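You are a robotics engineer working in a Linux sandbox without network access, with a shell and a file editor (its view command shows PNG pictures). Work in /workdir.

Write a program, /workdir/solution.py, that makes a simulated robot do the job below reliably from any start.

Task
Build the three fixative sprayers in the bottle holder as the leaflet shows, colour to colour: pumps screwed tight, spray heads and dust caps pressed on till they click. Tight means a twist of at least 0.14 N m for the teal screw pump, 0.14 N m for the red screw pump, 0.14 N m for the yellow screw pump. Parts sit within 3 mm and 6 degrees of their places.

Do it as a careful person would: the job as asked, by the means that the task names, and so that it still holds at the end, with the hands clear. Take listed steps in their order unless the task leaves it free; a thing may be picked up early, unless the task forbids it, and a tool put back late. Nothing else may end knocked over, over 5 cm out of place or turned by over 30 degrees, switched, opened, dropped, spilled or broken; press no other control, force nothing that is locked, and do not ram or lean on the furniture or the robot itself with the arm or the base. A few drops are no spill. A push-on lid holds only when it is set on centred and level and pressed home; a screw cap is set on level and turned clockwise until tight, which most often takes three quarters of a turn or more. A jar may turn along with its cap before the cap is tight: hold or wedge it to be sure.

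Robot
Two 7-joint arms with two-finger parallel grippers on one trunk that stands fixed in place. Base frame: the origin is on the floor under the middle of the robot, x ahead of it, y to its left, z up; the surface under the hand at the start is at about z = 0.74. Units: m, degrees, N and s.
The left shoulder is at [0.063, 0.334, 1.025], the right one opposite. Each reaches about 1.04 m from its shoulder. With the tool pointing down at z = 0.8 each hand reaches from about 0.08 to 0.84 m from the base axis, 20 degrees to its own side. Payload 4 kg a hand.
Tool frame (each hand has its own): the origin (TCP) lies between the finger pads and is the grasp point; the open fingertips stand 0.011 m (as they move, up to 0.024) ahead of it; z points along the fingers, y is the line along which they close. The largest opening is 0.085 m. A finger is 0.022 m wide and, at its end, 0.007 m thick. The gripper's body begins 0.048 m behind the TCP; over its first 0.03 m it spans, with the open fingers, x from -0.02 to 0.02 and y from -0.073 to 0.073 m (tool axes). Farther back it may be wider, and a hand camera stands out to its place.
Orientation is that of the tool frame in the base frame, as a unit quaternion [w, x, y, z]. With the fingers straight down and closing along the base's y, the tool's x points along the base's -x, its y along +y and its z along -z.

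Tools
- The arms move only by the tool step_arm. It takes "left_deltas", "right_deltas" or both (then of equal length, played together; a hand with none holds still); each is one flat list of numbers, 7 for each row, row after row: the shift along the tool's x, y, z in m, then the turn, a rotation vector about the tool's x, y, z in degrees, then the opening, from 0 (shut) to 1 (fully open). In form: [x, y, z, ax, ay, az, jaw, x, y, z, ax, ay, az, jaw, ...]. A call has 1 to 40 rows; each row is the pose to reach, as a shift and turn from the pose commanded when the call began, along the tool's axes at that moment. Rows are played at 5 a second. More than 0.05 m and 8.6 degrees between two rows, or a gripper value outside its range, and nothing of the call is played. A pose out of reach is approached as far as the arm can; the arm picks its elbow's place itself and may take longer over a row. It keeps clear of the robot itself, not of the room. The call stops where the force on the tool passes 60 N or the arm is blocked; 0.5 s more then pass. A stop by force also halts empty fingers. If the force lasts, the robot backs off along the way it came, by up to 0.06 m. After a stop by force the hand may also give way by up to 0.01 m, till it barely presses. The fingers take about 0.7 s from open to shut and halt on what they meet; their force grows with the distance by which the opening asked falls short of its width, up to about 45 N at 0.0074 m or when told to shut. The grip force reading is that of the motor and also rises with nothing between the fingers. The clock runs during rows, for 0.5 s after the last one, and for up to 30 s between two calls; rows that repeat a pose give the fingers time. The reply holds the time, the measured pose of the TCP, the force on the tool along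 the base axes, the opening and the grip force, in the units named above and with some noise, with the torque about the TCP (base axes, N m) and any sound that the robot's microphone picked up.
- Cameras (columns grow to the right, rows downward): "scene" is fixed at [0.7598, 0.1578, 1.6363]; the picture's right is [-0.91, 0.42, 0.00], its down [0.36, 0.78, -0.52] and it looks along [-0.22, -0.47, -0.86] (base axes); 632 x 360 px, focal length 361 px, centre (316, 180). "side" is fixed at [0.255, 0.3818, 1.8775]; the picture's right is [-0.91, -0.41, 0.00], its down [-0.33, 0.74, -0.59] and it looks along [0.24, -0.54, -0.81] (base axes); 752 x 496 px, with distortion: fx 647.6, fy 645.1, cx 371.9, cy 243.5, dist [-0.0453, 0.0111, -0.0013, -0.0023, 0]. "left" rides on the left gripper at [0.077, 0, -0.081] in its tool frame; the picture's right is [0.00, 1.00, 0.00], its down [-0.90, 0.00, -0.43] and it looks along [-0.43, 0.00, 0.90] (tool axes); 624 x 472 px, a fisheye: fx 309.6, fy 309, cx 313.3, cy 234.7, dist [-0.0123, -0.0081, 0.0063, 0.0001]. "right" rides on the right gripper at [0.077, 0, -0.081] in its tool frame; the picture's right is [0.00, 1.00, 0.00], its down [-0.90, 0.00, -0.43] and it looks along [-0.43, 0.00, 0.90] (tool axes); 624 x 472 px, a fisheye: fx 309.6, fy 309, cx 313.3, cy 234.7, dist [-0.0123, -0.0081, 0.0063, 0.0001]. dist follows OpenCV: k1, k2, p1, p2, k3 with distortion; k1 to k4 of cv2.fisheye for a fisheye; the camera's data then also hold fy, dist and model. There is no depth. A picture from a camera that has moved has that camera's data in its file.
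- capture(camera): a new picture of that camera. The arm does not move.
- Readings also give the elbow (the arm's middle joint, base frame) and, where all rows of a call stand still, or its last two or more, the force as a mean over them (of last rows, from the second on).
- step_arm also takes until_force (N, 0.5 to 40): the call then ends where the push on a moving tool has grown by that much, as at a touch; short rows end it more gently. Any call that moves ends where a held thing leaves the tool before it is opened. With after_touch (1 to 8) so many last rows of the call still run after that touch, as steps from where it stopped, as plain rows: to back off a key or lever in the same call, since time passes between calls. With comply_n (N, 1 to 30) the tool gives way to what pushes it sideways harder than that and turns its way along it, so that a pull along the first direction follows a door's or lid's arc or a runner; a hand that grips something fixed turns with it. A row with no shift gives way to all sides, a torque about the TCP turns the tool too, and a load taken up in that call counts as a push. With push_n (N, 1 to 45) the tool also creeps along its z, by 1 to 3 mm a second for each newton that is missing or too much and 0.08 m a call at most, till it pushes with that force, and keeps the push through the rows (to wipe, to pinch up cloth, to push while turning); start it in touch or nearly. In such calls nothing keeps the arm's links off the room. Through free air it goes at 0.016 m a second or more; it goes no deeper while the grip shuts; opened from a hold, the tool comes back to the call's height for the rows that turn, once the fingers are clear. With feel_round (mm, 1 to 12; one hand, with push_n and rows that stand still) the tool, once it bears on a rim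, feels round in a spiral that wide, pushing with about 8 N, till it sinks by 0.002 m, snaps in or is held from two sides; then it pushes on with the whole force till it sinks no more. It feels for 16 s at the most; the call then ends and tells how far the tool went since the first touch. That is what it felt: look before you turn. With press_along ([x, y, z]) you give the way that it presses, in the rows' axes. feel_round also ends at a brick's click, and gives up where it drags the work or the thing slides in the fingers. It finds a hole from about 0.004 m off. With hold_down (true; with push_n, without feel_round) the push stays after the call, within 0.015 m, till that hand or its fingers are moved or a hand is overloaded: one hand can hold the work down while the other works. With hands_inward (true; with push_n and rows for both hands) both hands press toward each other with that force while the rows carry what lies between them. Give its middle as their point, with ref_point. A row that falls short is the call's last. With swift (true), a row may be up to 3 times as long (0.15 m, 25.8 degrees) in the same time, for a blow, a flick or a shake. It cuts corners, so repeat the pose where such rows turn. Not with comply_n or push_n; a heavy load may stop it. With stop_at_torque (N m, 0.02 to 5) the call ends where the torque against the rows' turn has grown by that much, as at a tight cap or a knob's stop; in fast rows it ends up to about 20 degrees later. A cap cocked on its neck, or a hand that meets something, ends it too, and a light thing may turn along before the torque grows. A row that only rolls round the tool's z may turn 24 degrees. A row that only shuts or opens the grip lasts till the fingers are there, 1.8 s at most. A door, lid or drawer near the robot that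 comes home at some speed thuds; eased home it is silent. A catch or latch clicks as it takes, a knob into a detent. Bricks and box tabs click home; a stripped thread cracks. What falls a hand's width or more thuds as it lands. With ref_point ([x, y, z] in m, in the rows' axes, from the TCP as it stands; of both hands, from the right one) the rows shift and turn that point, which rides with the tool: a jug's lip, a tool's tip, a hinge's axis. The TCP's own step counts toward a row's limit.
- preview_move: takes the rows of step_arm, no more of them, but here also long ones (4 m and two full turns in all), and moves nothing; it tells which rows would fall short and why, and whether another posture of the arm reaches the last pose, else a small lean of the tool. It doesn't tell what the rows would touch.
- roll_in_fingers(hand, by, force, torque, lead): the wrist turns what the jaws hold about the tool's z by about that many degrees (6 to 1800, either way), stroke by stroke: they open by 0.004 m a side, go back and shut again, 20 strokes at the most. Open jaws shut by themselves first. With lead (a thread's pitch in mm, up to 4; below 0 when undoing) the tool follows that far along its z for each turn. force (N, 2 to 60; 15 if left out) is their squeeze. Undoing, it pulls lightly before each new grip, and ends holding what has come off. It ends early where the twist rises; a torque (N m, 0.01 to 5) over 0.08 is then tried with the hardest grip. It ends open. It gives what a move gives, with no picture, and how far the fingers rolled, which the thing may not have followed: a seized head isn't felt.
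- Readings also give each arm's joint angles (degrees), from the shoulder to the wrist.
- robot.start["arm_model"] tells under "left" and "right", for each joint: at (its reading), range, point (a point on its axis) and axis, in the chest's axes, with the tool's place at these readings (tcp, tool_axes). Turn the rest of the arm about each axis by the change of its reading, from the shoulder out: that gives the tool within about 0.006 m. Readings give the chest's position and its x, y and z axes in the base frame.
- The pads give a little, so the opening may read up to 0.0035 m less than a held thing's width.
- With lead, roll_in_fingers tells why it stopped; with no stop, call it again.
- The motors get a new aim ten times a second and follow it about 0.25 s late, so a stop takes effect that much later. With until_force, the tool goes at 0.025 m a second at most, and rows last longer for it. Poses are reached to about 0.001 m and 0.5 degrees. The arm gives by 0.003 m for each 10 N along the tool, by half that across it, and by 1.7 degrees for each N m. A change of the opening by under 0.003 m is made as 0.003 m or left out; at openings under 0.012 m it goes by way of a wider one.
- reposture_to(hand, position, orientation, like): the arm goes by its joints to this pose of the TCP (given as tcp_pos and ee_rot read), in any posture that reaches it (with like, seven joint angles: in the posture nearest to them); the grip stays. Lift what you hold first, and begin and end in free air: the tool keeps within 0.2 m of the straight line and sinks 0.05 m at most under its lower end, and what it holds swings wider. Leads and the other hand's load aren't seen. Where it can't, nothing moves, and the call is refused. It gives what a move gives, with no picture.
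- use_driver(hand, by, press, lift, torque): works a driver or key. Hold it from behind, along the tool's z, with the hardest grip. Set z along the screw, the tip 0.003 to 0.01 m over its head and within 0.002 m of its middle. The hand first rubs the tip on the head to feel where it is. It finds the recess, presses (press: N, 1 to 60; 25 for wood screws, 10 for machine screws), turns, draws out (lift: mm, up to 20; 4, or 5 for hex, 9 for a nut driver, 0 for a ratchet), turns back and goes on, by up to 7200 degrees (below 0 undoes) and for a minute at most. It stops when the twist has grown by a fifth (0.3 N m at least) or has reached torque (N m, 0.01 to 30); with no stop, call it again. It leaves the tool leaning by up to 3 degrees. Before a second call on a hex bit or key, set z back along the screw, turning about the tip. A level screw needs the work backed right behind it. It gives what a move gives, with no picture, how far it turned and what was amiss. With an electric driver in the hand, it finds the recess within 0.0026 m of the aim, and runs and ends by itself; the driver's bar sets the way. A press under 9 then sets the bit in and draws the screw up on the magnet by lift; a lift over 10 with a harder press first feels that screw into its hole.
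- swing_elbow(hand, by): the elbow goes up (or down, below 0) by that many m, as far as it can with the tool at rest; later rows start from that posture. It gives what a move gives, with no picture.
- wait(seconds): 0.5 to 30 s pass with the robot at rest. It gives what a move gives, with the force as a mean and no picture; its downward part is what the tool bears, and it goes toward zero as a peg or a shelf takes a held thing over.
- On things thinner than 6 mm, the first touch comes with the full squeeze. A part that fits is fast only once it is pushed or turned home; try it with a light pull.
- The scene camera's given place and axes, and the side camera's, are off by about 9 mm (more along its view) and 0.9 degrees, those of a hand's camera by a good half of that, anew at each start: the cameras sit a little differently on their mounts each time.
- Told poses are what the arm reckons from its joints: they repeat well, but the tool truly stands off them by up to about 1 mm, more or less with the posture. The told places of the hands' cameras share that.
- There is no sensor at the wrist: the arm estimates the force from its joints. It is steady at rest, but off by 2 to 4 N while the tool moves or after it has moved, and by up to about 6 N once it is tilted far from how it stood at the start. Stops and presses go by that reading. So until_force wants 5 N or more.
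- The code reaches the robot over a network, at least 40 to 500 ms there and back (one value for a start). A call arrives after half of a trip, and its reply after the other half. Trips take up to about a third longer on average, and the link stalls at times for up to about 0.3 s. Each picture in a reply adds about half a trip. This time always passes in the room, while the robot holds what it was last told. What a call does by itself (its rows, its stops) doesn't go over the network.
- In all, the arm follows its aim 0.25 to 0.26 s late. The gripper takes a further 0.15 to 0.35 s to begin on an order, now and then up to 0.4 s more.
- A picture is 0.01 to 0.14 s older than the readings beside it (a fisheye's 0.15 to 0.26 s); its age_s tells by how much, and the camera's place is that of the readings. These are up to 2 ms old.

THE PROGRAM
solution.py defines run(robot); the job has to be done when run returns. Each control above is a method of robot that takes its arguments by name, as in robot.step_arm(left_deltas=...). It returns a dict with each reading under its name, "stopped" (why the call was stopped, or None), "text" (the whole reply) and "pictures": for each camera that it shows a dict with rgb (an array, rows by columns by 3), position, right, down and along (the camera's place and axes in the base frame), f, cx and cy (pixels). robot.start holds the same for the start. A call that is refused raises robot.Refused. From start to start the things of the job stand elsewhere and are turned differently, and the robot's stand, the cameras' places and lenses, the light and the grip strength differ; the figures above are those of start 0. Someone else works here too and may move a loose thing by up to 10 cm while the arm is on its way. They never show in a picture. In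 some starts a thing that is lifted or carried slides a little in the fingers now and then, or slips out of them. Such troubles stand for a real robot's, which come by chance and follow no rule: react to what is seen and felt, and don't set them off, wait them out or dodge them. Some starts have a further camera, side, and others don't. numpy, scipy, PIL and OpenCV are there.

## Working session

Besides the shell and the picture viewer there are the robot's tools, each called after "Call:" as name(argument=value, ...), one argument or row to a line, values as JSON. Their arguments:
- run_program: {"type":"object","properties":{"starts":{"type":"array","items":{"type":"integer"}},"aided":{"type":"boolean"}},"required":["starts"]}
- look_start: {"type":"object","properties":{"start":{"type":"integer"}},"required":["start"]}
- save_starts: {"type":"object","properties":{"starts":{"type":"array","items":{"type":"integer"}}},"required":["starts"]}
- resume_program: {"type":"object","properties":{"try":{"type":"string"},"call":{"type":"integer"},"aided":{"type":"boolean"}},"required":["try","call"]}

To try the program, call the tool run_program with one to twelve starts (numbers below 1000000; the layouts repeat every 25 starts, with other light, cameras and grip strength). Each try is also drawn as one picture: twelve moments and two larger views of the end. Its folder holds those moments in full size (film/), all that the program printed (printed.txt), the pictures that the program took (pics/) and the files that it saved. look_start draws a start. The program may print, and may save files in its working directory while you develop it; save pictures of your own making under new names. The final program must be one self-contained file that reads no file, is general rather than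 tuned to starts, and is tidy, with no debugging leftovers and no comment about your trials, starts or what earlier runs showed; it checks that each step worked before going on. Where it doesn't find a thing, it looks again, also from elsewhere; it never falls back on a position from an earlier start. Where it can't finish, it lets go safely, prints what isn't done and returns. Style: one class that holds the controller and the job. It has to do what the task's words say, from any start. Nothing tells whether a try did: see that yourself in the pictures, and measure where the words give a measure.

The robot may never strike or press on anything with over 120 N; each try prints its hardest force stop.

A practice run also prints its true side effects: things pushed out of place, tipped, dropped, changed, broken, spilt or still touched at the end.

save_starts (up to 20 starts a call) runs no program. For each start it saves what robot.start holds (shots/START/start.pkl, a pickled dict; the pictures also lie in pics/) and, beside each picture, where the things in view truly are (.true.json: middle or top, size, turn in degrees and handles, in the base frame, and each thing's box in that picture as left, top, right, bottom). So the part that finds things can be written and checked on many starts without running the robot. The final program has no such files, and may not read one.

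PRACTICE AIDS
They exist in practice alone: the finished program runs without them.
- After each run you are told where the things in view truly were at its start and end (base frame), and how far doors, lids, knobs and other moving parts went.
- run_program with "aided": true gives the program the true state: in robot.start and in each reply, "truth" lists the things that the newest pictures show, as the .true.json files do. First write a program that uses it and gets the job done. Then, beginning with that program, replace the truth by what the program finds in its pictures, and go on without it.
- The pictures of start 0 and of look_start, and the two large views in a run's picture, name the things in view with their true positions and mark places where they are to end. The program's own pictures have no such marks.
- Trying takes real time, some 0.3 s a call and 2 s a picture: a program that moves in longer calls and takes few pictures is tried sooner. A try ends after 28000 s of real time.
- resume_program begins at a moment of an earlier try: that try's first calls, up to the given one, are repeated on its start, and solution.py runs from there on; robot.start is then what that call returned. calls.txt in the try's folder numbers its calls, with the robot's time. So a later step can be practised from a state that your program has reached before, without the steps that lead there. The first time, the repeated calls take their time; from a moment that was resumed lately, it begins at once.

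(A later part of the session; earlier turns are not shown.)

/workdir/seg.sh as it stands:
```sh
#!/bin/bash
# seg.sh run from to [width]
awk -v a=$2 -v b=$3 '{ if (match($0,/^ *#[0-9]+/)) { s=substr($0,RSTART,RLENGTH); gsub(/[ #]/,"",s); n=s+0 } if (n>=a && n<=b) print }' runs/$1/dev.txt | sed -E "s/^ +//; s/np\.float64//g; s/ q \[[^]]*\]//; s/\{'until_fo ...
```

Call:
run_program(
  starts=[100,102,103,105,107,111,113,114,118,120],
  aided=true,
)

```text
start 100: the program ran to its end; ended at 1092 s after 517 calls; force stops 0; side effects: none; picture: runs/027_start100/film.png
truly, at the start (base frame, m): small teal bottle middle [0.733, -0.166, 0.796], turned 60.0 degrees; small red bottle middle [0.72, -0.058, 0.796], turned 0.0 degrees; small yellow bottle middle [0.551, -0.26, 0.796], turned -91.0 degrees; teal screw pump middle [0.585, -0.2, 0.753], turned -3.0 degrees; teal spray head middle [0.598, 0.07, 0.748], turned -73.0 degrees; teal dust cap middle [0.578, -0.132, 0.754], turned -113.0 degrees; red screw pump middle [0.662, -0.477, 0.753], turned -100.0 degrees; red spray head middle [0.369, -0.151, 0.748], turned 92.0 degrees; red dust cap middle [0.504, -0.542, 0.754], turned 178.0 degrees; yellow screw pump middle [0.555, -0.684, 0.753], turned 41.0 degrees; yellow spray head middle [0.73, -0.22, 0.748], turned -149.0 degrees; yellow dust cap middle [0.454, -0.301, 0.754], turned -2.0 degrees; pump stand middle [0.683, -0.564, 0.786], turned 2.0 degrees; easel base middle [0.659, 0.5, 0.755], turned -90.0 degrees; ledge rail middle [0.684, 0.295, 0.766], turned 0.0 degrees; top rail middle [0.684, 0.238, 0.759], turned 0.0 degrees
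truly, at the end (base frame, m): small teal bottle middle [0.65, -0.205, 0.804], turned -22.0 degrees; small red bottle middle [0.65, -0.289, 0.804], turned -106.0 degrees; small yellow bottle middle [0.649, -0.375, 0.804], turned -126.0 degrees; teal screw pump middle [0.65, -0.205, 0.823], turned 116.0 degrees; teal spray head middle [0.65, -0.205, 0.88], turned -133.0 degrees; teal dust cap middle [0.65, -0.205, 0.878], turned -98.0 degrees; red screw pump middle [0.65, -0.289, 0.823], turned -70.0 degrees; red spray head middle [0.65, -0.289, 0.88], turned 5.0 degrees; red dust cap middle [0.65, -0.289, 0.878], turned -162.0 degrees; yellow screw pump middle [0.649, -0.375, 0.823], turned -64.0 degrees; yellow spray head middle [0.649, -0.375, 0.88], turned -179.0 degrees; yellow dust cap middle [0.649, -0.375, 0.878], turned -10.0 degrees; pump stand middle [0.683, -0.564, 0.786], turned 2.0 degrees; ledge rail middle [0.684, 0.295, 0.766], turned 0.0 degrees; easel base middle [0.659, 0.5, 0.755], turned -90.0 degrees; top rail middle [0.684, 0.238, 0.759], turned 0.0 degrees
All three sprayers are built.
calls 517 pics 56 clock 1091.7 real 1231 done 12

start 102: the program ran to its end; ended at 1255 s after 590 calls; force stops 0; side effects: none; picture: runs/027_start102/film.png
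truly, at the start (base frame, m): small teal bottle middle [0.5, -0.102, 0.796], turned 76.0 degrees; small red bottle middle [0.586, 0.039, 0.796], turned 88.0 degrees; small yellow bottle middle [0.606, -0.051, 0.796], turned 0.0 degrees; teal screw pump middle [0.716, -0.44, 0.753], turned 59.0 degrees; teal spray head middle [0.698, -0.187, 0.748], turned 89.0 degrees; teal dust cap middle [0.522, -0.637, 0.754], turned -15.0 degrees; red screw pump middle [0.568, -0.633, 0.753], turned 132.0 degrees; red spray head middle [0.669, -0.061, 0.748], turned 113.0 degrees; red dust cap middle [0.673, -0.257, 0.754], turned -13.0 degrees; yellow screw pump middle [0.663, -0.373, 0.753], turned -23.0 degrees; yellow spray head middle [0.721, -0.237, 0.748], turned -30.0 degrees; yellow dust cap middle [0.496, -0.179, 0.754], turned -75.0 degrees; pump stand middle [0.573, -0.579, 0.786], turned -16.0 degrees; red hand rest stick middle [0.634, 0.121, 0.758], turned 0.0 degrees; dust trough middle [0.634, 0.178, 0.763], turned 0.0 degrees
truly, at the end (base frame, m): small teal bottle middle [0.6, -0.205, 0.804], turned -19.0 degrees; small red bottle middle [0.599, -0.29, 0.804], turned 146.0 degrees; small yellow bottle middle [0.6, -0.375, 0.804], turned -139.0 degrees; teal screw pump middle [0.6, -0.205, 0.823], turned 79.0 degrees; teal spray head middle [0.6, -0.205, 0.88], turned 88.0 degrees; teal dust cap middle [0.6, -0.205, 0.878], turned 105.0 degrees; red screw pump middle [0.599, -0.29, 0.823], turned -29.0 degrees; red spray head middle [0.599, -0.29, 0.88], turned 68.0 degrees; red dust cap middle [0.599, -0.29, 0.878], turned -19.0 degrees; yellow screw pump middle [0.6, -0.375, 0.823], turned 136.0 degrees; yellow spray head middle [0.6, -0.375, 0.88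], turned -38.0 degrees; yellow dust cap middle [0.6, -0.375, 0.878], turned -98.0 degrees; pump stand middle [0.573, -0.579, 0.786], turned -16.0 degrees; ledge rail middle [0.634, 0.295, 0.766], turned 0.0 degrees; easel base middle [0.609, 0.5, 0.755], turned -90.0 degrees; top rail middle [0.634, 0.238, 0.759], turned 0.0 degrees
All three sprayers are built.
calls 590 pics 62 clock 1254.5 real 1433 done 12

start 103: the program ran to its end; ended at 1360 s after 585 calls; force stops 0; side effects: none; picture: runs/027_start103/film.png
truly, at the start (base frame, m): small teal bottle middle [0.498, -0.216, 0.796], turned -31.0 degrees; small red bottle middle [0.404, -0.231, 0.796], turned 88.0 degrees; small yellow bottle middle [0.556, -0.006, 0.796], turned -4.0 degrees; teal screw pump middle [0.777, -0.588, 0.753], turned 71.0 degrees; teal spray head middle [0.7, -0.35, 0.748], turned -87.0 degrees; teal dust cap middle [0.69, -0.399, 0.754], turned -120.0 degrees; red screw pump middle [0.521, -0.582, 0.753], turned -8.0 degrees; red spray head middle [0.408, -0.074, 0.748], turned -164.0 degrees; red dust cap middle [0.704, -0.268, 0.754], turned 35.0 degrees; yellow screw pump middle [0.567, -0.69, 0.753], turned 95.0 degrees; yellow spray head middle [0.436, -0.302, 0.748], turned 3.0 degrees; yellow dust cap middle [0.695, -0.497, 0.754], turned 19.0 degrees; pump stand middle [0.63, -0.608, 0.786], turned 0.0 degrees; red hand rest stick middle [0.634, 0.071, 0.758], turned 0.0 degrees; dust trough middle [0.634, 0.128, 0.763], turned 0.0 degrees; grey batten rest middle [0.634, 0.16, 0.749], turned -90.0 degrees
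truly, at the end (base frame, m): small teal bottle middle [0.599, -0.255, 0.804], turned -83.0 degrees; small red bottle middle [0.599, -0.341, 0.804], turned 116.0 degrees; small yellow bottle middle [0.6, -0.425, 0.804], turned -46.0 degrees; teal screw pump middle [0.599, -0.255, 0.823], turned 99.0 degrees; teal spray head middle [0.599, -0.255, 0.88], turned -117.0 degrees; teal dust cap middle [0.599, -0.255, 0.878], turned -96.0 degrees; red screw pump middle [0.599, -0.341, 0.823], turned -6.0 degrees; red spray head middle [0.599, -0.341, 0.88], turned 158.0 degrees; red dust cap middle [0.599, -0.341, 0.878], turned 28.0 degrees; yellow screw pump middle [0.6, -0.425, 0.823], turned -102.0 degrees; yellow spray head middle [0.6, -0.425, 0.88], turned -31.0 degrees; yellow dust cap middle [0.6, -0.425, 0.878], turned 19.0 degrees; easel base middle [0.609, 0.45, 0.755], turned -90.0 degrees; ledge rail middle [0.634, 0.245, 0.766], turned 0.0 degrees; pump stand middle [0.63, -0.608, 0.786], turned 0.0 degrees; top rail middle [0.634, 0.188, 0.759], turned 0.0 degrees
All three sprayers are built.
calls 585 pics 65 clock 1359.6 real 1508 done 12

start 105: the program ran to its end; ended at 1124 s after 556 calls; force stops 0; side effects: none; picture: runs/027_start105/film.png
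truly, at the start (base frame, m): small teal bottle middle [0.478, -0.013, 0.796], turned 173.0 degrees; small red bottle middle [0.722, -0.102, 0.796], turned -159.0 degrees; small yellow bottle middle [0.46, -0.201, 0.796], turned 19.0 degrees; teal screw pump middle [0.694, -0.375, 0.753], turned -68.0 degrees; teal spray head middle [0.631, 0.017, 0.748], turned 174.0 degrees; teal dust cap middle [0.651, -0.645, 0.754], turned -60.0 degrees; red screw pump middle [0.477, -0.306, 0.753], turned 11.0 degrees; red spray head middle [0.663, -0.163, 0.748], turned -63.0 degrees; red dust cap middle [0.711, -0.233, 0.754], turned -129.0 degrees; yellow screw pump middle [0.702, -0.439, 0.753], turned -129.0 degrees; yellow spray head middle [0.587, 0.051, 0.748], turned -117.0 degrees; yellow dust cap middle [0.741, -0.298, 0.754], turned 175.0 degrees; pump stand middle [0.63, -0.558, 0.786], turned 0.0 degrees; red hand rest stick middle [0.634, 0.121, 0.758], turned 0.0 degrees; dust trough middle [0.634, 0.178, 0.763], turned 0.0 degrees; grey batten rest middle [0.635, 0.21, 0.749], turned -90.0 degrees
truly, at the end (base frame, m): small teal bottle middle [0.599, -0.206, 0.804], turned 156.0 degrees; small red bottle middle [0.599, -0.29, 0.804], turned 133.0 degrees; small yellow bottle middle [0.599, -0.374, 0.804], turned -11.0 degrees; teal screw pump middle [0.599, -0.206, 0.823], turned 155.0 degrees; teal spray head middle [0.599, -0.206, 0.88], turned 160.0 degrees; teal dust cap middle [0.599, -0.206, 0.878], turned 8.0 degrees; red screw pump middle [0.599, -0.29, 0.823], turned -151.0 degrees; red spray head middle [0.6, -0.29, 0.88], turned -68.0 degrees; red dust cap middle [0.599, -0.29, 0.878], turned -137.0 degrees; yellow screw pump middle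 [0.599, -0.374, 0.823], turned -104.0 degrees; yellow spray head middle [0.599, -0.374, 0.88], turned -155.0 degrees; yellow dust cap middle [0.599, -0.374, 0.878], turned 174.0 degrees; pump stand middle [0.63, -0.558, 0.786], turned 0.0 degrees; ledge rail middle [0.634, 0.295, 0.766], turned 0.0 degrees; easel base middle [0.61, 0.5, 0.755], turned -90.0 degrees; top rail middle [0.634, 0.238, 0.759], turned 0.0 degrees
All three sprayers are built.
calls 556 pics 62 clock 1123.8 real 1278 done 12

start 107: the program ran to its end; ended at 2299 s after 898 calls; force stops 0; side effects: none; picture: runs/027_start107/film.png
truly, at the start (base frame, m): small teal bottle middle [0.434, -0.199, 0.796], turned 42.0 degrees; small red bottle middle [0.534, -0.119, 0.796], turned -3.0 degrees; small yellow bottle middle [0.678, -0.027, 0.796], turned -129.0 degrees; teal screw pump middle [0.638, -0.461, 0.753], turned 55.0 degrees; teal spray head middle [0.564, -0.389, 0.748], turned -115.0 degrees; teal dust cap middle [0.572, -0.479, 0.754], turned 24.0 degrees; red screw pump middle [0.558, -0.651, 0.753], turned 139.0 degrees; red spray head middle [0.571, -0.182, 0.748], turned -100.0 degrees; red dust cap middle [0.716, -0.372, 0.754], turned 1.0 degrees; yellow screw pump middle [0.803, -0.401, 0.753], turned 8.0 degrees; yellow spray head middle [0.513, -0.301, 0.748], turned 157.0 degrees; yellow dust cap middle [0.776, -0.251, 0.754], turned 156.0 degrees; pump stand middle [0.656, -0.586, 0.786], turned 0.0 degrees
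truly, at the end (base frame, m): small teal bottle middle [0.65, -0.205, 0.804], turned 34.0 degrees; small red bottle middle [0.65, -0.291, 0.804], turned -87.0 degrees; small yellow bottle middle [0.649, -0.375, 0.804], turned 34.0 degrees; teal screw pump middle [0.241, -0.263, 0.738], turned 33.0 degrees; teal spray head middle [0.564, -0.389, 0.748], turned -115.0 degrees; teal dust cap middle [0.572, -0.479, 0.754], turned 24.0 degrees; red screw pump middle [0.65, -0.291, 0.823], turned 92.0 degrees; red spray head middle [0.65, -0.291, 0.88], turned -122.0 degrees; red dust cap middle [0.65, -0.291, 0.878], turned 69.0 degrees; yellow screw pump middle [0.649, -0.375, 0.823], turned 58.0 degrees; yellow spray head middle [0.649, -0.375, 0.88], turned 157.0 degrees; yellow dust cap middle [0.649, -0.375, 0.878], turned 148.0 degrees; pump stand middle [0.656, -0.586, 0.786], turned 0.0 degrees; ledge rail middle [0.684, 0.295, 0.766], turned 0.0 degrees; easel base middle [0.66, 0.5, 0.755], turned -90.0 degrees; top rail middle [0.684, 0.238, 0.759], turned 0.0 degrees
Not done: teal pump, teal head, teal cap
calls 898 pics 247 clock 2299.3 real 2464 done 9

start 111: the program ran to its end; ended at 1212 s after 625 calls; force stops 0; side effects: none; picture: runs/027_start111/film.png
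truly, at the start (base frame, m): small teal bottle middle [0.524, -0.17, 0.796], turned 80.0 degrees; small red bottle middle [0.769, -0.17, 0.796], turned -2.0 degrees; small yellow bottle middle [0.746, 0.017, 0.796], turned -86.0 degrees; teal screw pump middle [0.555, -0.684, 0.753], turned -135.0 degrees; teal spray head middle [0.722, -0.183, 0.748], turned -27.0 degrees; teal dust cap middle [0.772, -0.361, 0.754], turned -44.0 degrees; red screw pump middle [0.568, -0.406, 0.753], turned 149.0 degrees; red spray head middle [0.834, -0.037, 0.748], turned 19.0 degrees; red dust cap middle [0.757, -0.46, 0.754], turned -19.0 degrees; yellow screw pump middle [0.615, -0.646, 0.753], turned -180.0 degrees; yellow spray head middle [0.727, -0.053, 0.748], turned 1.0 degrees; yellow dust cap middle [0.584, -0.109, 0.754], turned -139.0 degrees; pump stand middle [0.58, -0.591, 0.786], turned 23.0 degrees
truly, at the end (base frame, m): small teal bottle middle [0.649, -0.205, 0.804], turned 63.0 degrees; small red bottle middle [0.649, -0.29, 0.804], turned 4.0 degrees; small yellow bottle middle [0.649, -0.375, 0.804], turned -16.0 degrees; teal screw pump middle [0.649, -0.205, 0.823], turned 158.0 degrees; teal spray head middle [0.649, -0.205, 0.88], turned 3.0 degrees; teal dust cap middle [0.649, -0.205, 0.878], turned -29.0 degrees; red screw pump middle [0.649, -0.29, 0.823], turned -86.0 degrees; red spray head middle [0.649, -0.29, 0.88], turned -6.0 degrees; red dust cap middle [0.649, -0.29, 0.878], turned -13.0 degrees; yellow screw pump middle [0.649, -0.375, 0.823], turned -38.0 degrees; yellow spray head middle [0.649, -0.375, 0.88], turned -21.0 degrees; yellow dust cap middle [0.649, -0.375, 0.878], turned -162.0 degrees; pump stand middle [0.58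, -0.591, 0.786], turned 23.0 degrees; ledge rail middle [0.684, 0.295, 0.766], turned 0.0 degrees; easel base middle [0.659, 0.5, 0.755], turned -90.0 degrees; top rail middle [0.684, 0.238, 0.759], turned 0.0 degrees
All three sprayers are built.
calls 625 pics 66 clock 1211.5 real 1398 done 12

start 113: the program ran to its end; ended at 1148 s after 566 calls; force stops 0; side effects: spray stand was pushed out of place; picture: runs/027_start113/film.png
truly, at the start (base frame, m): small teal bottle middle [0.521, -0.179, 0.796], turned -158.0 degrees; small red bottle middle [0.545, -0.249, 0.796], turned -39.0 degrees; small yellow bottle middle [0.498, -0.321, 0.796], turned -77.0 degrees; teal screw pump middle [0.788, -0.556, 0.753], turned -58.0 degrees; teal spray head middle [0.545, -0.019, 0.748], turned -126.0 degrees; teal dust cap middle [0.746, -0.247, 0.754], turned -178.0 degrees; red screw pump middle [0.544, -0.587, 0.753], turned -166.0 degrees; red spray head middle [0.734, -0.114, 0.748], turned 42.0 degrees; red dust cap middle [0.572, -0.332, 0.754], turned -159.0 degrees; yellow screw pump middle [0.529, -0.468, 0.753], turned -113.0 degrees; yellow spray head middle [0.685, -0.035, 0.748], turned 53.0 degrees; yellow dust cap middle [0.778, -0.294, 0.754], turned -27.0 degrees; pump stand middle [0.68, -0.608, 0.786], turned 0.0 degrees
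truly, at the end (base frame, m): small teal bottle middle [0.649, -0.255, 0.804], turned -138.0 degrees; small red bottle middle [0.649, -0.339, 0.804], turned -73.0 degrees; small yellow bottle middle [0.649, -0.425, 0.804], turned -101.0 degrees; teal screw pump middle [0.649, -0.255, 0.823], turned 66.0 degrees; teal spray head middle [0.649, -0.255, 0.88], turned -157.0 degrees; teal dust cap middle [0.649, -0.255, 0.878], turned -147.0 degrees; red screw pump middle [0.649, -0.339, 0.823], turned -91.0 degrees; red spray head middle [0.65, -0.339, 0.88], turned 24.0 degrees; red dust cap middle [0.649, -0.339, 0.878], turned 171.0 degrees; yellow screw pump middle [0.649, -0.425, 0.823], turned -103.0 degrees; yellow spray head middle [0.649, -0.425, 0.88], turned 15.0 degrees; yellow dust cap middle [0.649, -0.425, 0.878], turned -42.0 degrees; easel base middle [0.66, 0.45, 0.755], turned -90.0 degrees; ledge rail middle [0.684, 0.245, 0.766], turned 0.0 degrees
All three sprayers are built.
calls 566 pics 69 clock 1148.0 real 1318 done 12

start 114: the program ran to its end; ended at 1575 s after 675 calls; force stops 0; side effects: none; picture: runs/027_start114/film.png
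truly, at the start (base frame, m): small teal bottle middle [0.836, -0.119, 0.796], turned 170.0 degrees; small red bottle middle [0.597, -0.077, 0.796], turned -126.0 degrees; small yellow bottle middle [0.497, -0.285, 0.796], turned 143.0 degrees; teal screw pump middle [0.516, -0.418, 0.753], turned -33.0 degrees; teal spray head middle [0.502, -0.094, 0.748], turned 113.0 degrees; teal dust cap middle [0.692, -0.477, 0.754], turned 136.0 degrees; red screw pump middle [0.663, -0.221, 0.753], turned -14.0 degrees; red spray head middle [0.519, -0.175, 0.748], turned -172.0 degrees; red dust cap middle [0.502, -0.513, 0.754], turned -30.0 degrees; yellow screw pump middle [0.468, -0.394, 0.753], turned 111.0 degrees; yellow spray head middle [0.734, -0.182, 0.748], turned 49.0 degrees; yellow dust cap middle [0.704, -0.355, 0.754], turned -123.0 degrees; pump stand middle [0.63, -0.558, 0.786], turned 0.0 degrees; red hand rest stick middle [0.634, 0.121, 0.758], turned 0.0 degrees; dust trough middle [0.634, 0.178, 0.763], turned 0.0 degrees
truly, at the end (base frame, m): small teal bottle middle [0.599, -0.205, 0.804], turned -51.0 degrees; small red bottle middle [0.599, -0.29, 0.804], turned -116.0 degrees; small yellow bottle middle [0.6, -0.374, 0.804], turned 4.0 degrees; teal screw pump middle [0.599, -0.205, 0.823], turned 156.0 degrees; teal spray head middle [0.599, -0.205, 0.88], turned 93.0 degrees; teal dust cap middle [0.599, -0.205, 0.878], turned -144.0 degrees; red screw pump middle [0.599, -0.29, 0.823], turned -90.0 degrees; red spray head middle [0.599, -0.29, 0.88], turned 111.0 degrees; red dust cap middle [0.599, -0.29, 0.878], turned 121.0 degrees; yellow screw pump middle [0.6, -0.374, 0.823], turned 144.0 degrees; yellow spray head middle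 [0.6, -0.374, 0.88], turned 36.0 degrees; yellow dust cap middle [0.6, -0.374, 0.878], turned -123.0 degrees; ledge rail middle [0.634, 0.295, 0.766], turned 0.0 degrees; pump stand middle [0.63, -0.558, 0.786], turned 0.0 degrees; easel base middle [0.609, 0.5, 0.755], turned -90.0 degrees; top rail middle [0.634, 0.238, 0.759], turned 0.0 degrees
All three sprayers are built.
calls 674 pics 91 clock 1575.0 real 1665 done 12

start 118: the program ran to its end; ended at 1268 s after 642 calls; force stops 0; side effects: none; picture: runs/027_start118/film.png
truly, at the start (base frame, m): small teal bottle middle [0.707, -0.28, 0.796], turned -141.0 degrees; small red bottle middle [0.546, -0.116, 0.796], turned 28.0 degrees; small yellow bottle middle [0.567, -0.026, 0.796], turned -58.0 degrees; teal screw pump middle [0.719, -0.41, 0.753], turned 143.0 degrees; teal spray head middle [0.708, -0.193, 0.748], turned -36.0 degrees; teal dust cap middle [0.774, -0.633, 0.754], turned 80.0 degrees; red screw pump middle [0.542, -0.632, 0.753], turned 109.0 degrees; red spray head middle [0.663, -0.428, 0.748], turned -23.0 degrees; red dust cap middle [0.482, -0.287, 0.754], turned 122.0 degrees; yellow screw pump middle [0.464, -0.607, 0.753], turned -160.0 degrees; yellow spray head middle [0.649, -0.067, 0.748], turned -21.0 degrees; yellow dust cap middle [0.5, -0.43, 0.754], turned -65.0 degrees; red hand rest stick middle [0.634, 0.071, 0.758], turned 0.0 degrees; pump stand middle [0.607, -0.56, 0.786], turned -1.0 degrees; dust trough middle [0.634, 0.128, 0.763], turned 0.0 degrees; grey batten rest middle [0.634, 0.16, 0.749], turned -90.0 degrees
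truly, at the end (base frame, m): small teal bottle middle [0.599, -0.254, 0.804], turned -123.0 degrees; small red bottle middle [0.599, -0.34, 0.804], turned 136.0 degrees; small yellow bottle middle [0.599, -0.425, 0.804], turned 147.0 degrees; teal screw pump middle [0.599, -0.254, 0.823], turned 164.0 degrees; teal spray head middle [0.599, -0.254, 0.88], turned -42.0 degrees; teal dust cap middle [0.599, -0.254, 0.878], turned -86.0 degrees; red screw pump middle [0.599, -0.34, 0.823], turned 92.0 degrees; red spray head middle [0.599, -0.34, 0.88], turned -82.0 degrees; red dust cap middle [0.599, -0.34, 0.878], turned 131.0 degrees; yellow screw pump middle [0.599, -0.425, 0.823], turned 144.0 degrees; yellow spray head middle [0.599, -0.425, 0.88], turned -59.0 degrees; yellow dust cap middle [0.599, -0.425, 0.878], turned -51.0 degrees; pump stand middle [0.607, -0.56, 0.786], turned -1.0 degrees; easel base middle [0.609, 0.45, 0.755], turned -90.0 degrees; ledge rail middle [0.634, 0.245, 0.766], turned 0.0 degrees; top rail middle [0.634, 0.188, 0.759], turned 0.0 degrees
All three sprayers are built.
calls 641 pics 82 clock 1267.7 real 1438 done 12

start 120: the program ran to its end; ended at 1125 s after 548 calls; force stops 0; side effects: none; picture: runs/027_start120/film.png
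truly, at the start (base frame, m): small teal bottle middle [0.743, -0.248, 0.796], turned -154.0 degrees; small red bottle middle [0.726, -0.152, 0.796], turned -77.0 degrees; small yellow bottle middle [0.466, -0.071, 0.796], turned 112.0 degrees; teal screw pump middle [0.76, -0.339, 0.753], turned 86.0 degrees; teal spray head middle [0.651, -0.001, 0.748], turned 61.0 degrees; teal dust cap middle [0.688, -0.438, 0.754], turned -6.0 degrees; red screw pump middle [0.553, -0.239, 0.753], turned 103.0 degrees; red spray head middle [0.637, -0.061, 0.748], turned 155.0 degrees; red dust cap middle [0.557, -0.373, 0.754], turned -52.0 degrees; yellow screw pump middle [0.758, -0.457, 0.753], turned 2.0 degrees; yellow spray head middle [0.852, -0.064, 0.748], turned 130.0 degrees; yellow dust cap middle [0.448, -0.311, 0.754], turned -68.0 degrees; pump stand middle [0.68, -0.535, 0.786], turned -6.0 degrees; red hand rest stick middle [0.684, 0.121, 0.758], turned 0.0 degrees; dust trough middle [0.684, 0.178, 0.763], turned 0.0 degrees
truly, at the end (base frame, m): small teal bottle middle [0.65, -0.206, 0.804], turned -73.0 degrees; small red bottle middle [0.649, -0.29, 0.804], turned -75.0 degrees; small yellow bottle middle [0.649, -0.375, 0.804], turned 61.0 degrees; teal screw pump middle [0.65, -0.206, 0.823], turned -129.0 degrees; teal spray head middle [0.65, -0.206, 0.88], turned 42.0 degrees; teal dust cap middle [0.65, -0.206, 0.878], turned -13.0 degrees; red screw pump middle [0.649, -0.29, 0.823], turned -171.0 degrees; red spray head middle [0.648, -0.29, 0.88], turned 113.0 degrees; red dust cap middle [0.649, -0.29, 0.878], turned -15.0 degrees; yellow screw pump middle [0.649, -0.375, 0.823], turned -109.0 degrees; yellow spray head middle [0.648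, -0.375, 0.88], turned 66.0 degrees; yellow dust cap middle [0.649, -0.375, 0.878], turned -11.0 degrees; pump stand middle [0.68, -0.535, 0.786], turned -6.0 degrees; ledge rail middle [0.684, 0.295, 0.766], turned 0.0 degrees; easel base middle [0.66, 0.5, 0.755], turned -90.0 degrees; top rail middle [0.684, 0.238, 0.759], turned 0.0 degrees
All three sprayers are built.
calls 548 pics 60 clock 1124.8 real 1323 done 12
```

```bash
cd /workdir && python3 sm.py 027
```

```text
027_start100 b0@27:+ | b1@42:+ | b2@57:+ | p0@72: reloc | p0@83: exT-.... 0.62+ | p1@173:-.... 0.62+ | p2@261:-.... 0.47+ | h0@352: snap+ | h1@380: snap+ | h2@411: snap+ | c0@437: snap+ | c1@461: snap+ | c2@490: snap+
027_start102 b0@27:+ | b1@42:+ | b2@57:+ | p0@72:-.... 0.49+ | p1@149: reloc gap0.003 | p1@160: exT LOWER! ins! | p1@201: exT-.... 0.45 0.34 0.59+ | p2@328: gap0.001-.... 0.59+ | h0@408: snap+ | h1@435:- snap aboveT+ | h2@487: snap+ | c0@513: snap+ | c1@540: snap+ | c2@565: snap+
027_start103 b0@27:+ | b1@42:+ | b2@58:+ | p0@73: reloc | p0@84: exT-.... 0.29 0.77+ | p1@189:-..... 0.25 0.56+ | p2@303:-.... 0.48+ | h0@379: snap+ | h1@406:- snap aboveT+ | h2@458: snap+ | c0@489: snap+ | c1@517: GONE take! | c1@519: exT searchT snap+ | c2@557: snap+
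027_start105 b0@27:+ | b1@42:+ | b2@57:+ | p0@72: reloc | p0@83: exT-.... 0.34+ | p1@173:-.... 0.39+ | p2@250: reloc | p2@261: exT-.... 0.33+ | h0@353: snap+ | h1@380:- snap aboveT+ | h2@431:- snap aboveT+ | c0@478: snap+ | c1@504: snap+ | c2@530: snap+
027_start107 b0@27:+ | b1@42:+ | b2@57:+ | p0@72: reloc | p0@83: exT SLIP#98 ins! | p0@98: exT searchT GONE take! | p0@117: exF searchF | p0@171: exF exF exF searchF | p1@238: LOWER! ins! | p1@270: exT LOWER! ins! | p1@300: exT-.... 0.37+ | p2@387:-.... 0.18 0.17 0.36+ | p0@518: exF exF searchF | p0@579: searchF | p0@626: exF searchF | p0@680: exF exF searchF | p0@741: searchF | h1@788: snap+ | h2@817: snap+ | c1@845: snap+ | c2@869: snap+
027_start111 b0@27:+ | b1@42:+ | b2@57:+ | p0@72: reloc | p0@83: exT-.... 0.19 0.42+ | p1@193:-.... 0.32+ | p2@282:-..... 0.34+ | h0@381:- snap aboveT+ | h1@435: reloc take! | h1@442: !!FORCE#451 repo exT searchT- snap aboveT+ | h2@514: snap+ | c0@542: snap+ | c1@567: snap+ | c2@595: snap+
027_start113 b0@27:+ | b1@42:+ | b2@57:+ | p0@72: reloc | p0@83: exT SLIP#100 ins! | p0@100: exT searchT-.... 0.21+ | p1@207: reloc | p1@219: exT-.... 0.41+ | p2@314:-.... 0.18+ | h0@399: snap+ | h1@430: snap+ | h2@459: snap+ | c0@489: snap+ | c1@515: snap+ | c2@539: snap+
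027_start114 b0@27:+ | b1@42:+ | b2@57:+ | p0@72: reloc | p0@83: exT-.... 0.24+ | p1@180: reloc gap0.004 | p1@191: exT-.... 0.28+ | p2@288:-.... 0.32+ | h0@370: snap+ | h1@400: take! | h1@407: exT searchT snap+ | h2@450:- snap aboveT+ | c0@501: snap+ | c1@530: SLIP#538 ins! | c1@538: exT searchT reloc | c1@564: exT PRESS! ins! | c1@589: exT PRESS! ins! | c1@616: exT snap+ | c2@650: snap+
027_start118 b0@27: SLIP#34 take! | b0@34: !!FORCE#50 repo exT searchT+ | b1@68:+ | b2@83:+ | p0@98: gap0.002-.... 0.33+ | p1@182: gap0.004-.... 0.26 0.23 0.45+ | p2@310:-.... 0.51+ | h0@387: snap+ | h1@418: snap+ | h2@447:- snap aboveT+ | c0@497: SLIP#504 take! | c0@504: exT searchT reloc SLIP#529 | c0@529: exT searchT reloc | c0@553: exT snap+ | c1@587: snap+ | c2@614: snap+
027_start120 b0@27:+ | b1@42:+ | b2@57:+ | p0@72: gap0.002-.... 0.41+ | p1@157:-.... 0.29+ | p2@246: reloc | p2@259: exT-.... 0.31+ | h0@353: snap+ | h1@383: snap+ | h2@415: reloc | h2@426: exT snap+ | c0@463: snap+ | c1@492: snap+ | c2@520: snap+
```

View /workdir/runs/027_start113/film.png

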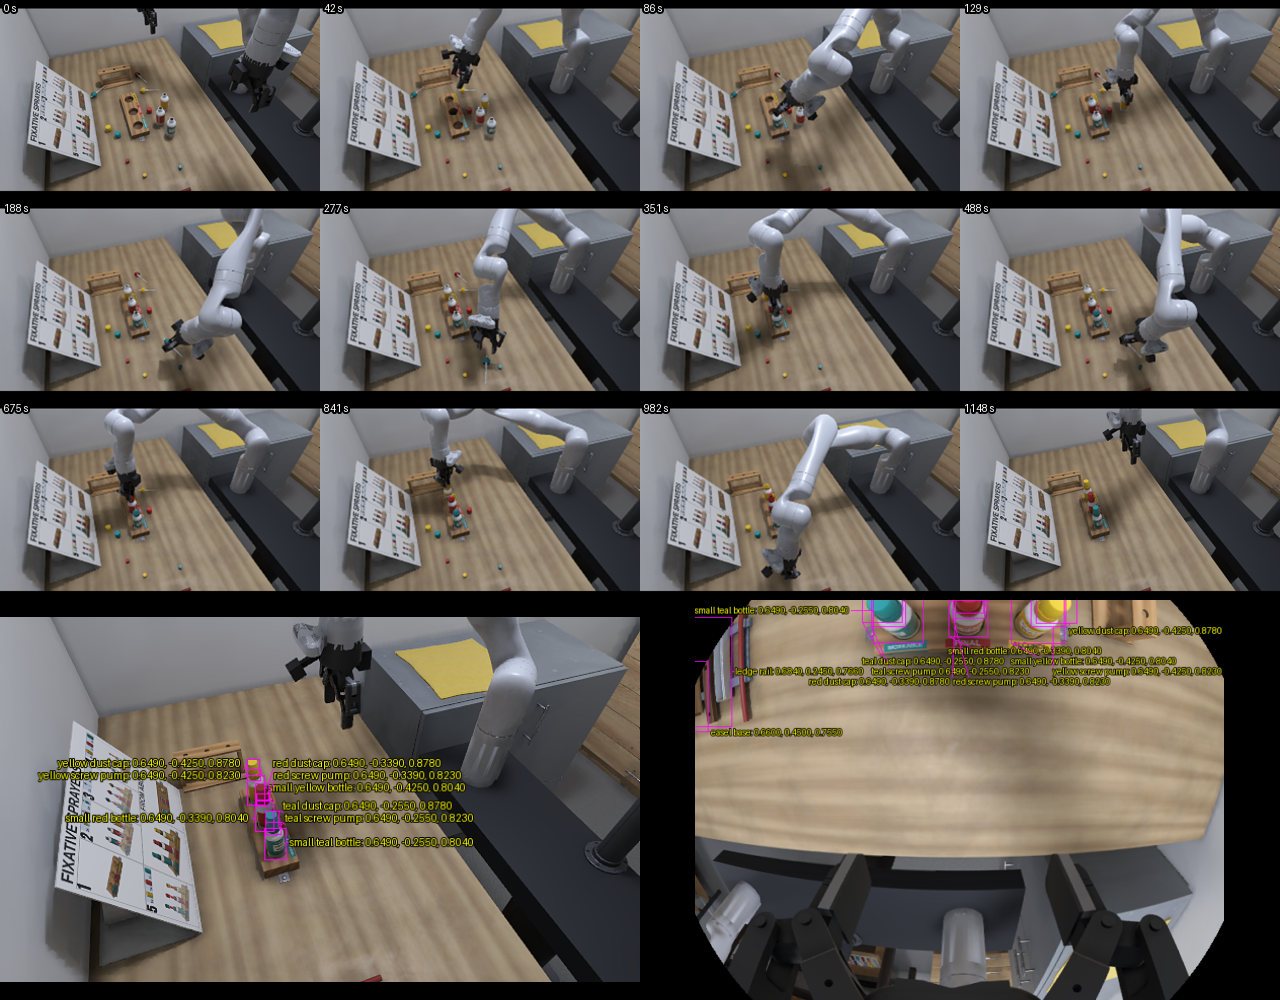

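```bash
cd /workdir && ls && ./seg.sh 027_start113 60 90 | sed 's/ \[.hardest.*//' | cut -c1-260
```

```text
base.py
cal0.py
cal4.pkl
cam.py
col.py
core.py
dev.py
e1.py
e10.py
e11.py
e12.py
e13.py
e2.py
e3.py
e4.py
e5.py
e6.py
e7.py
e8.py
e9.py
ed.py
kin.py
lay.py
m1.png
m2.png
m3.png
mk.py
mont.py
o1.txt
o2.txt
off.py
ori.pkl
pics
pv.py
rp.py
rp2.py
rs_023_start1.pkl
rs_023_start3.pkl
rs_023_start6.pkl
rs_023_start9.pkl
runs
rw.py
seg.sh
shots
sm.py
solution.py
src
src_c5
start0
summ.py
t1.py
t2.py
t3.py
t4.py
t5.py
t6.py
t7.py
t8.py
t9.py
t_collect.py
tdraw.py
tfind.py
tgr.py
th2.py
thold.py
tin.py
tin2.py
tly.py
tmc.py
tor0.py
tor1.py
tor2.py
tor3.py
tplan.py
tplan2.py
tpump.py
tside.py
tw.py
vw.py
w0.pkl
w1.pkl
w10.pkl
w11.pkl
w2.pkl
w24.pkl
w3.pkl
w5.pkl
w6.pkl
w7.pkl
w8.pkl
w9.pkl
x_drop.py
x_exp1.py
x_nohold.py
x_side.py
x_slip.py
#60 step 16 uf8 128.8 [0.4976 -0.3202 0.8309] F [1.4 -1.1 -1.4] Tz -0.18 w 0.0572 
#61 step 3 uf8 130.0 [0.4974 -0.32 0.8241] F [0.1 -0.7 -0.7] Tz -0.12 w 0.0572 
#62 step 4 131.9 [0.4981 -0.32 0.8245] F [0.1 -1.2 -0.3] Tz -0.12 w 0.0383 
#63 step 4 133.3 [0.498 -0.3202 0.8306] F [0.8 -0.7 -2.0] Tz -0.07 w 0.0383 
#64 step 8 135.5 [0.4986 -0.3198 0.9108] F [0.2 -0.7 -2.7] Tz -0.03 w 0.0383 
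<take True 
>insert
#65 step 9 137.9 [0.6494 -0.4235 0.8815] F [0.3 -1.1 -1.9] Tz -0.13 w 0.0383 
#66 PIC 20
EXPECT [-0.0002 0. 0.0295] [ 0.002 -0. -1. ] bottle2 [ 0.6493 -0.4235 0.852 ] ax [0. 0. 1.] m 0.78 | err [ 0.3 0.5 -0.5] tilt 0/0
>measure_hold .
<measure_hold True [-0.0007 -0.0004 0.0294] [ 0.007 -0.004 -1. ] bottle2 [ 0.6491 -0.4229 0.8521] ax [0.01 0. 1. ] m 0.78 | err [ 0.1 1.1 -0.4] tilt 0/0
>lower_in [ 0.6492 -0.4246 0.8321] . [ 0.6492 -0.4246 0.8641]
#67 step 2 139.1 [0.6491 -0.4249 0.8645] F [0.5 -1.2 -1.1] Tz -0.02 w 0.0383 
#68 step 10 uf6 141.6 [0.6498 -0.4251 0.8321] F [0.8 -1.9 -0.6] Tz -0.21 w 0.0383 stopped in row 10 force
<lower_in True 
#69 step 4 143.4 [0.6498 -0.4251 0.8321] F [1.0 -1.9 -0.3] Tz -0.21 w 0.056 
#70 step 8 145.6 [0.6486 -0.4252 0.9124] F [1.1 -0.1 -1.6] Tz -0.06 w 0.056 
<insert True 
>inspect bottle 2
#71 step 26 152.0 [0.6191 -0.3715 0.9491] F [0.7 -2.0 -1.9] Tz -0.07 w 0.0851 
#72 PIC 21
top bottle2 m 0.85 rise 0.6 socket off [0.1 0.3 0.6] b[ 650 -425 804]t0
<inspect True 
<fit_part True 
>fit_part pump 0
>plan pump0 [ 0.8117 -0.5343 0.754 ] ax [0.78 0.63 0.02] m 0.88 | err [-0.2 2.3 0.4] tilt 89/88
<plan pose [ 0.8064 -0.5333 0.7734] z [ 0.3 -0.06 -0.95] x [0.74 0.65 0.19] w 0.029 open 0.047 gap 0.006 False 
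>take
#73 step 19 158.1 [0.7878 -0.53 0.8286] F [-0.2 -1.0 -1.0] Tz -0.05 w 0.0472 
#74 PIC 22
>confirm pump0 [ 0.8117 -0.5343 0.754 ] ax [0.78 0.63 0.02] m 0.88 | err [-0.2 2.3 0.4] tilt 89/88 .
<confirm pump0 [ 0.8113 -0.5337 0.754 ] ax [0.77 0.63 0.03] m 0.90 | err [-0.5 2.8 -0. ] tilt 88/88 
#75 step 12 uf8 161.2 [0.8043 -0.5328 0.7798] F [0.4 -0.9 -0.4] Tz 0.04 w 0.0472 
#76 step 3 uf8 162.4 [0.805 -0.5321 0.7735] F [-1.2 -1.0 1.0] Tz -0.03 w 0.0472 
#77 step 4 164.2 [0.805 -0.5322 0.774] F [-0.4 -0.7 1.2] Tz -0.03 w 0.0292 
#78 step 4 165.5 [0.805 -0.5321 0.7802] F [2.4 -1.1 -0.9] Tz -0.11 w 0.0292 
#79 step 8 167.7 [0.781 -0.5283 0.8554] F [1.5 -0.6 -2.7] Tz -0.12 w 0.0292 
<take True 
>put_down
#80 step 24 173.2 [0.5535 -0.1325 0.8231] F [0.5 -0.7 0.0] Tz -0.11 w 0.0288 
#81 step 12 uf6 176.2 [0.5539 -0.1322 0.7756] F [0.4 -0.4 0.7] Tz 0.04 w 0.0288 stopped in row 12 force
#82 step 4 178.0 [0.5539 -0.1322 0.7756] F [0.3 -0.3 0.1] Tz 0.04 w 0.0472 
#83 step 6 179.7 [0.5503 -0.1227 0.8349] F [0.3 -0.6 -2.3] Tz -0.15 w 0.0472 
<put_down None 
<fit_part False 
>fit_part pump 0
>examine ('pump' 0)
#84 step 25 186.1 [0.5419 -0.1016 0.8258] F [1.4 -2.2 -1.3] Tz -0.06 w 0.0851 
#85 step 5 187.7 [0.5413 -0.0989 0.8257] F [0.8 -1.3 -1.6] Tz -0.14 w 0.0851 
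#86 PIC 23
#87 step 25 193.4 [0.5336 -0.1391 0.8261] F [0.0 -0.2 -0.9] Tz -0.17 w 0.0851 
#88 step 16 197.2 [0.5274 -0.1629 0.8248] F [1.4 2.3 -0.2] Tz -0.17 w 0.0851 
#89 PIC 24
#90 step 10 199.9 [0.5528 -0.1732 0.8253] F [1.3 -0.6 0.0] Tz -0.07 w 0.0851 
```

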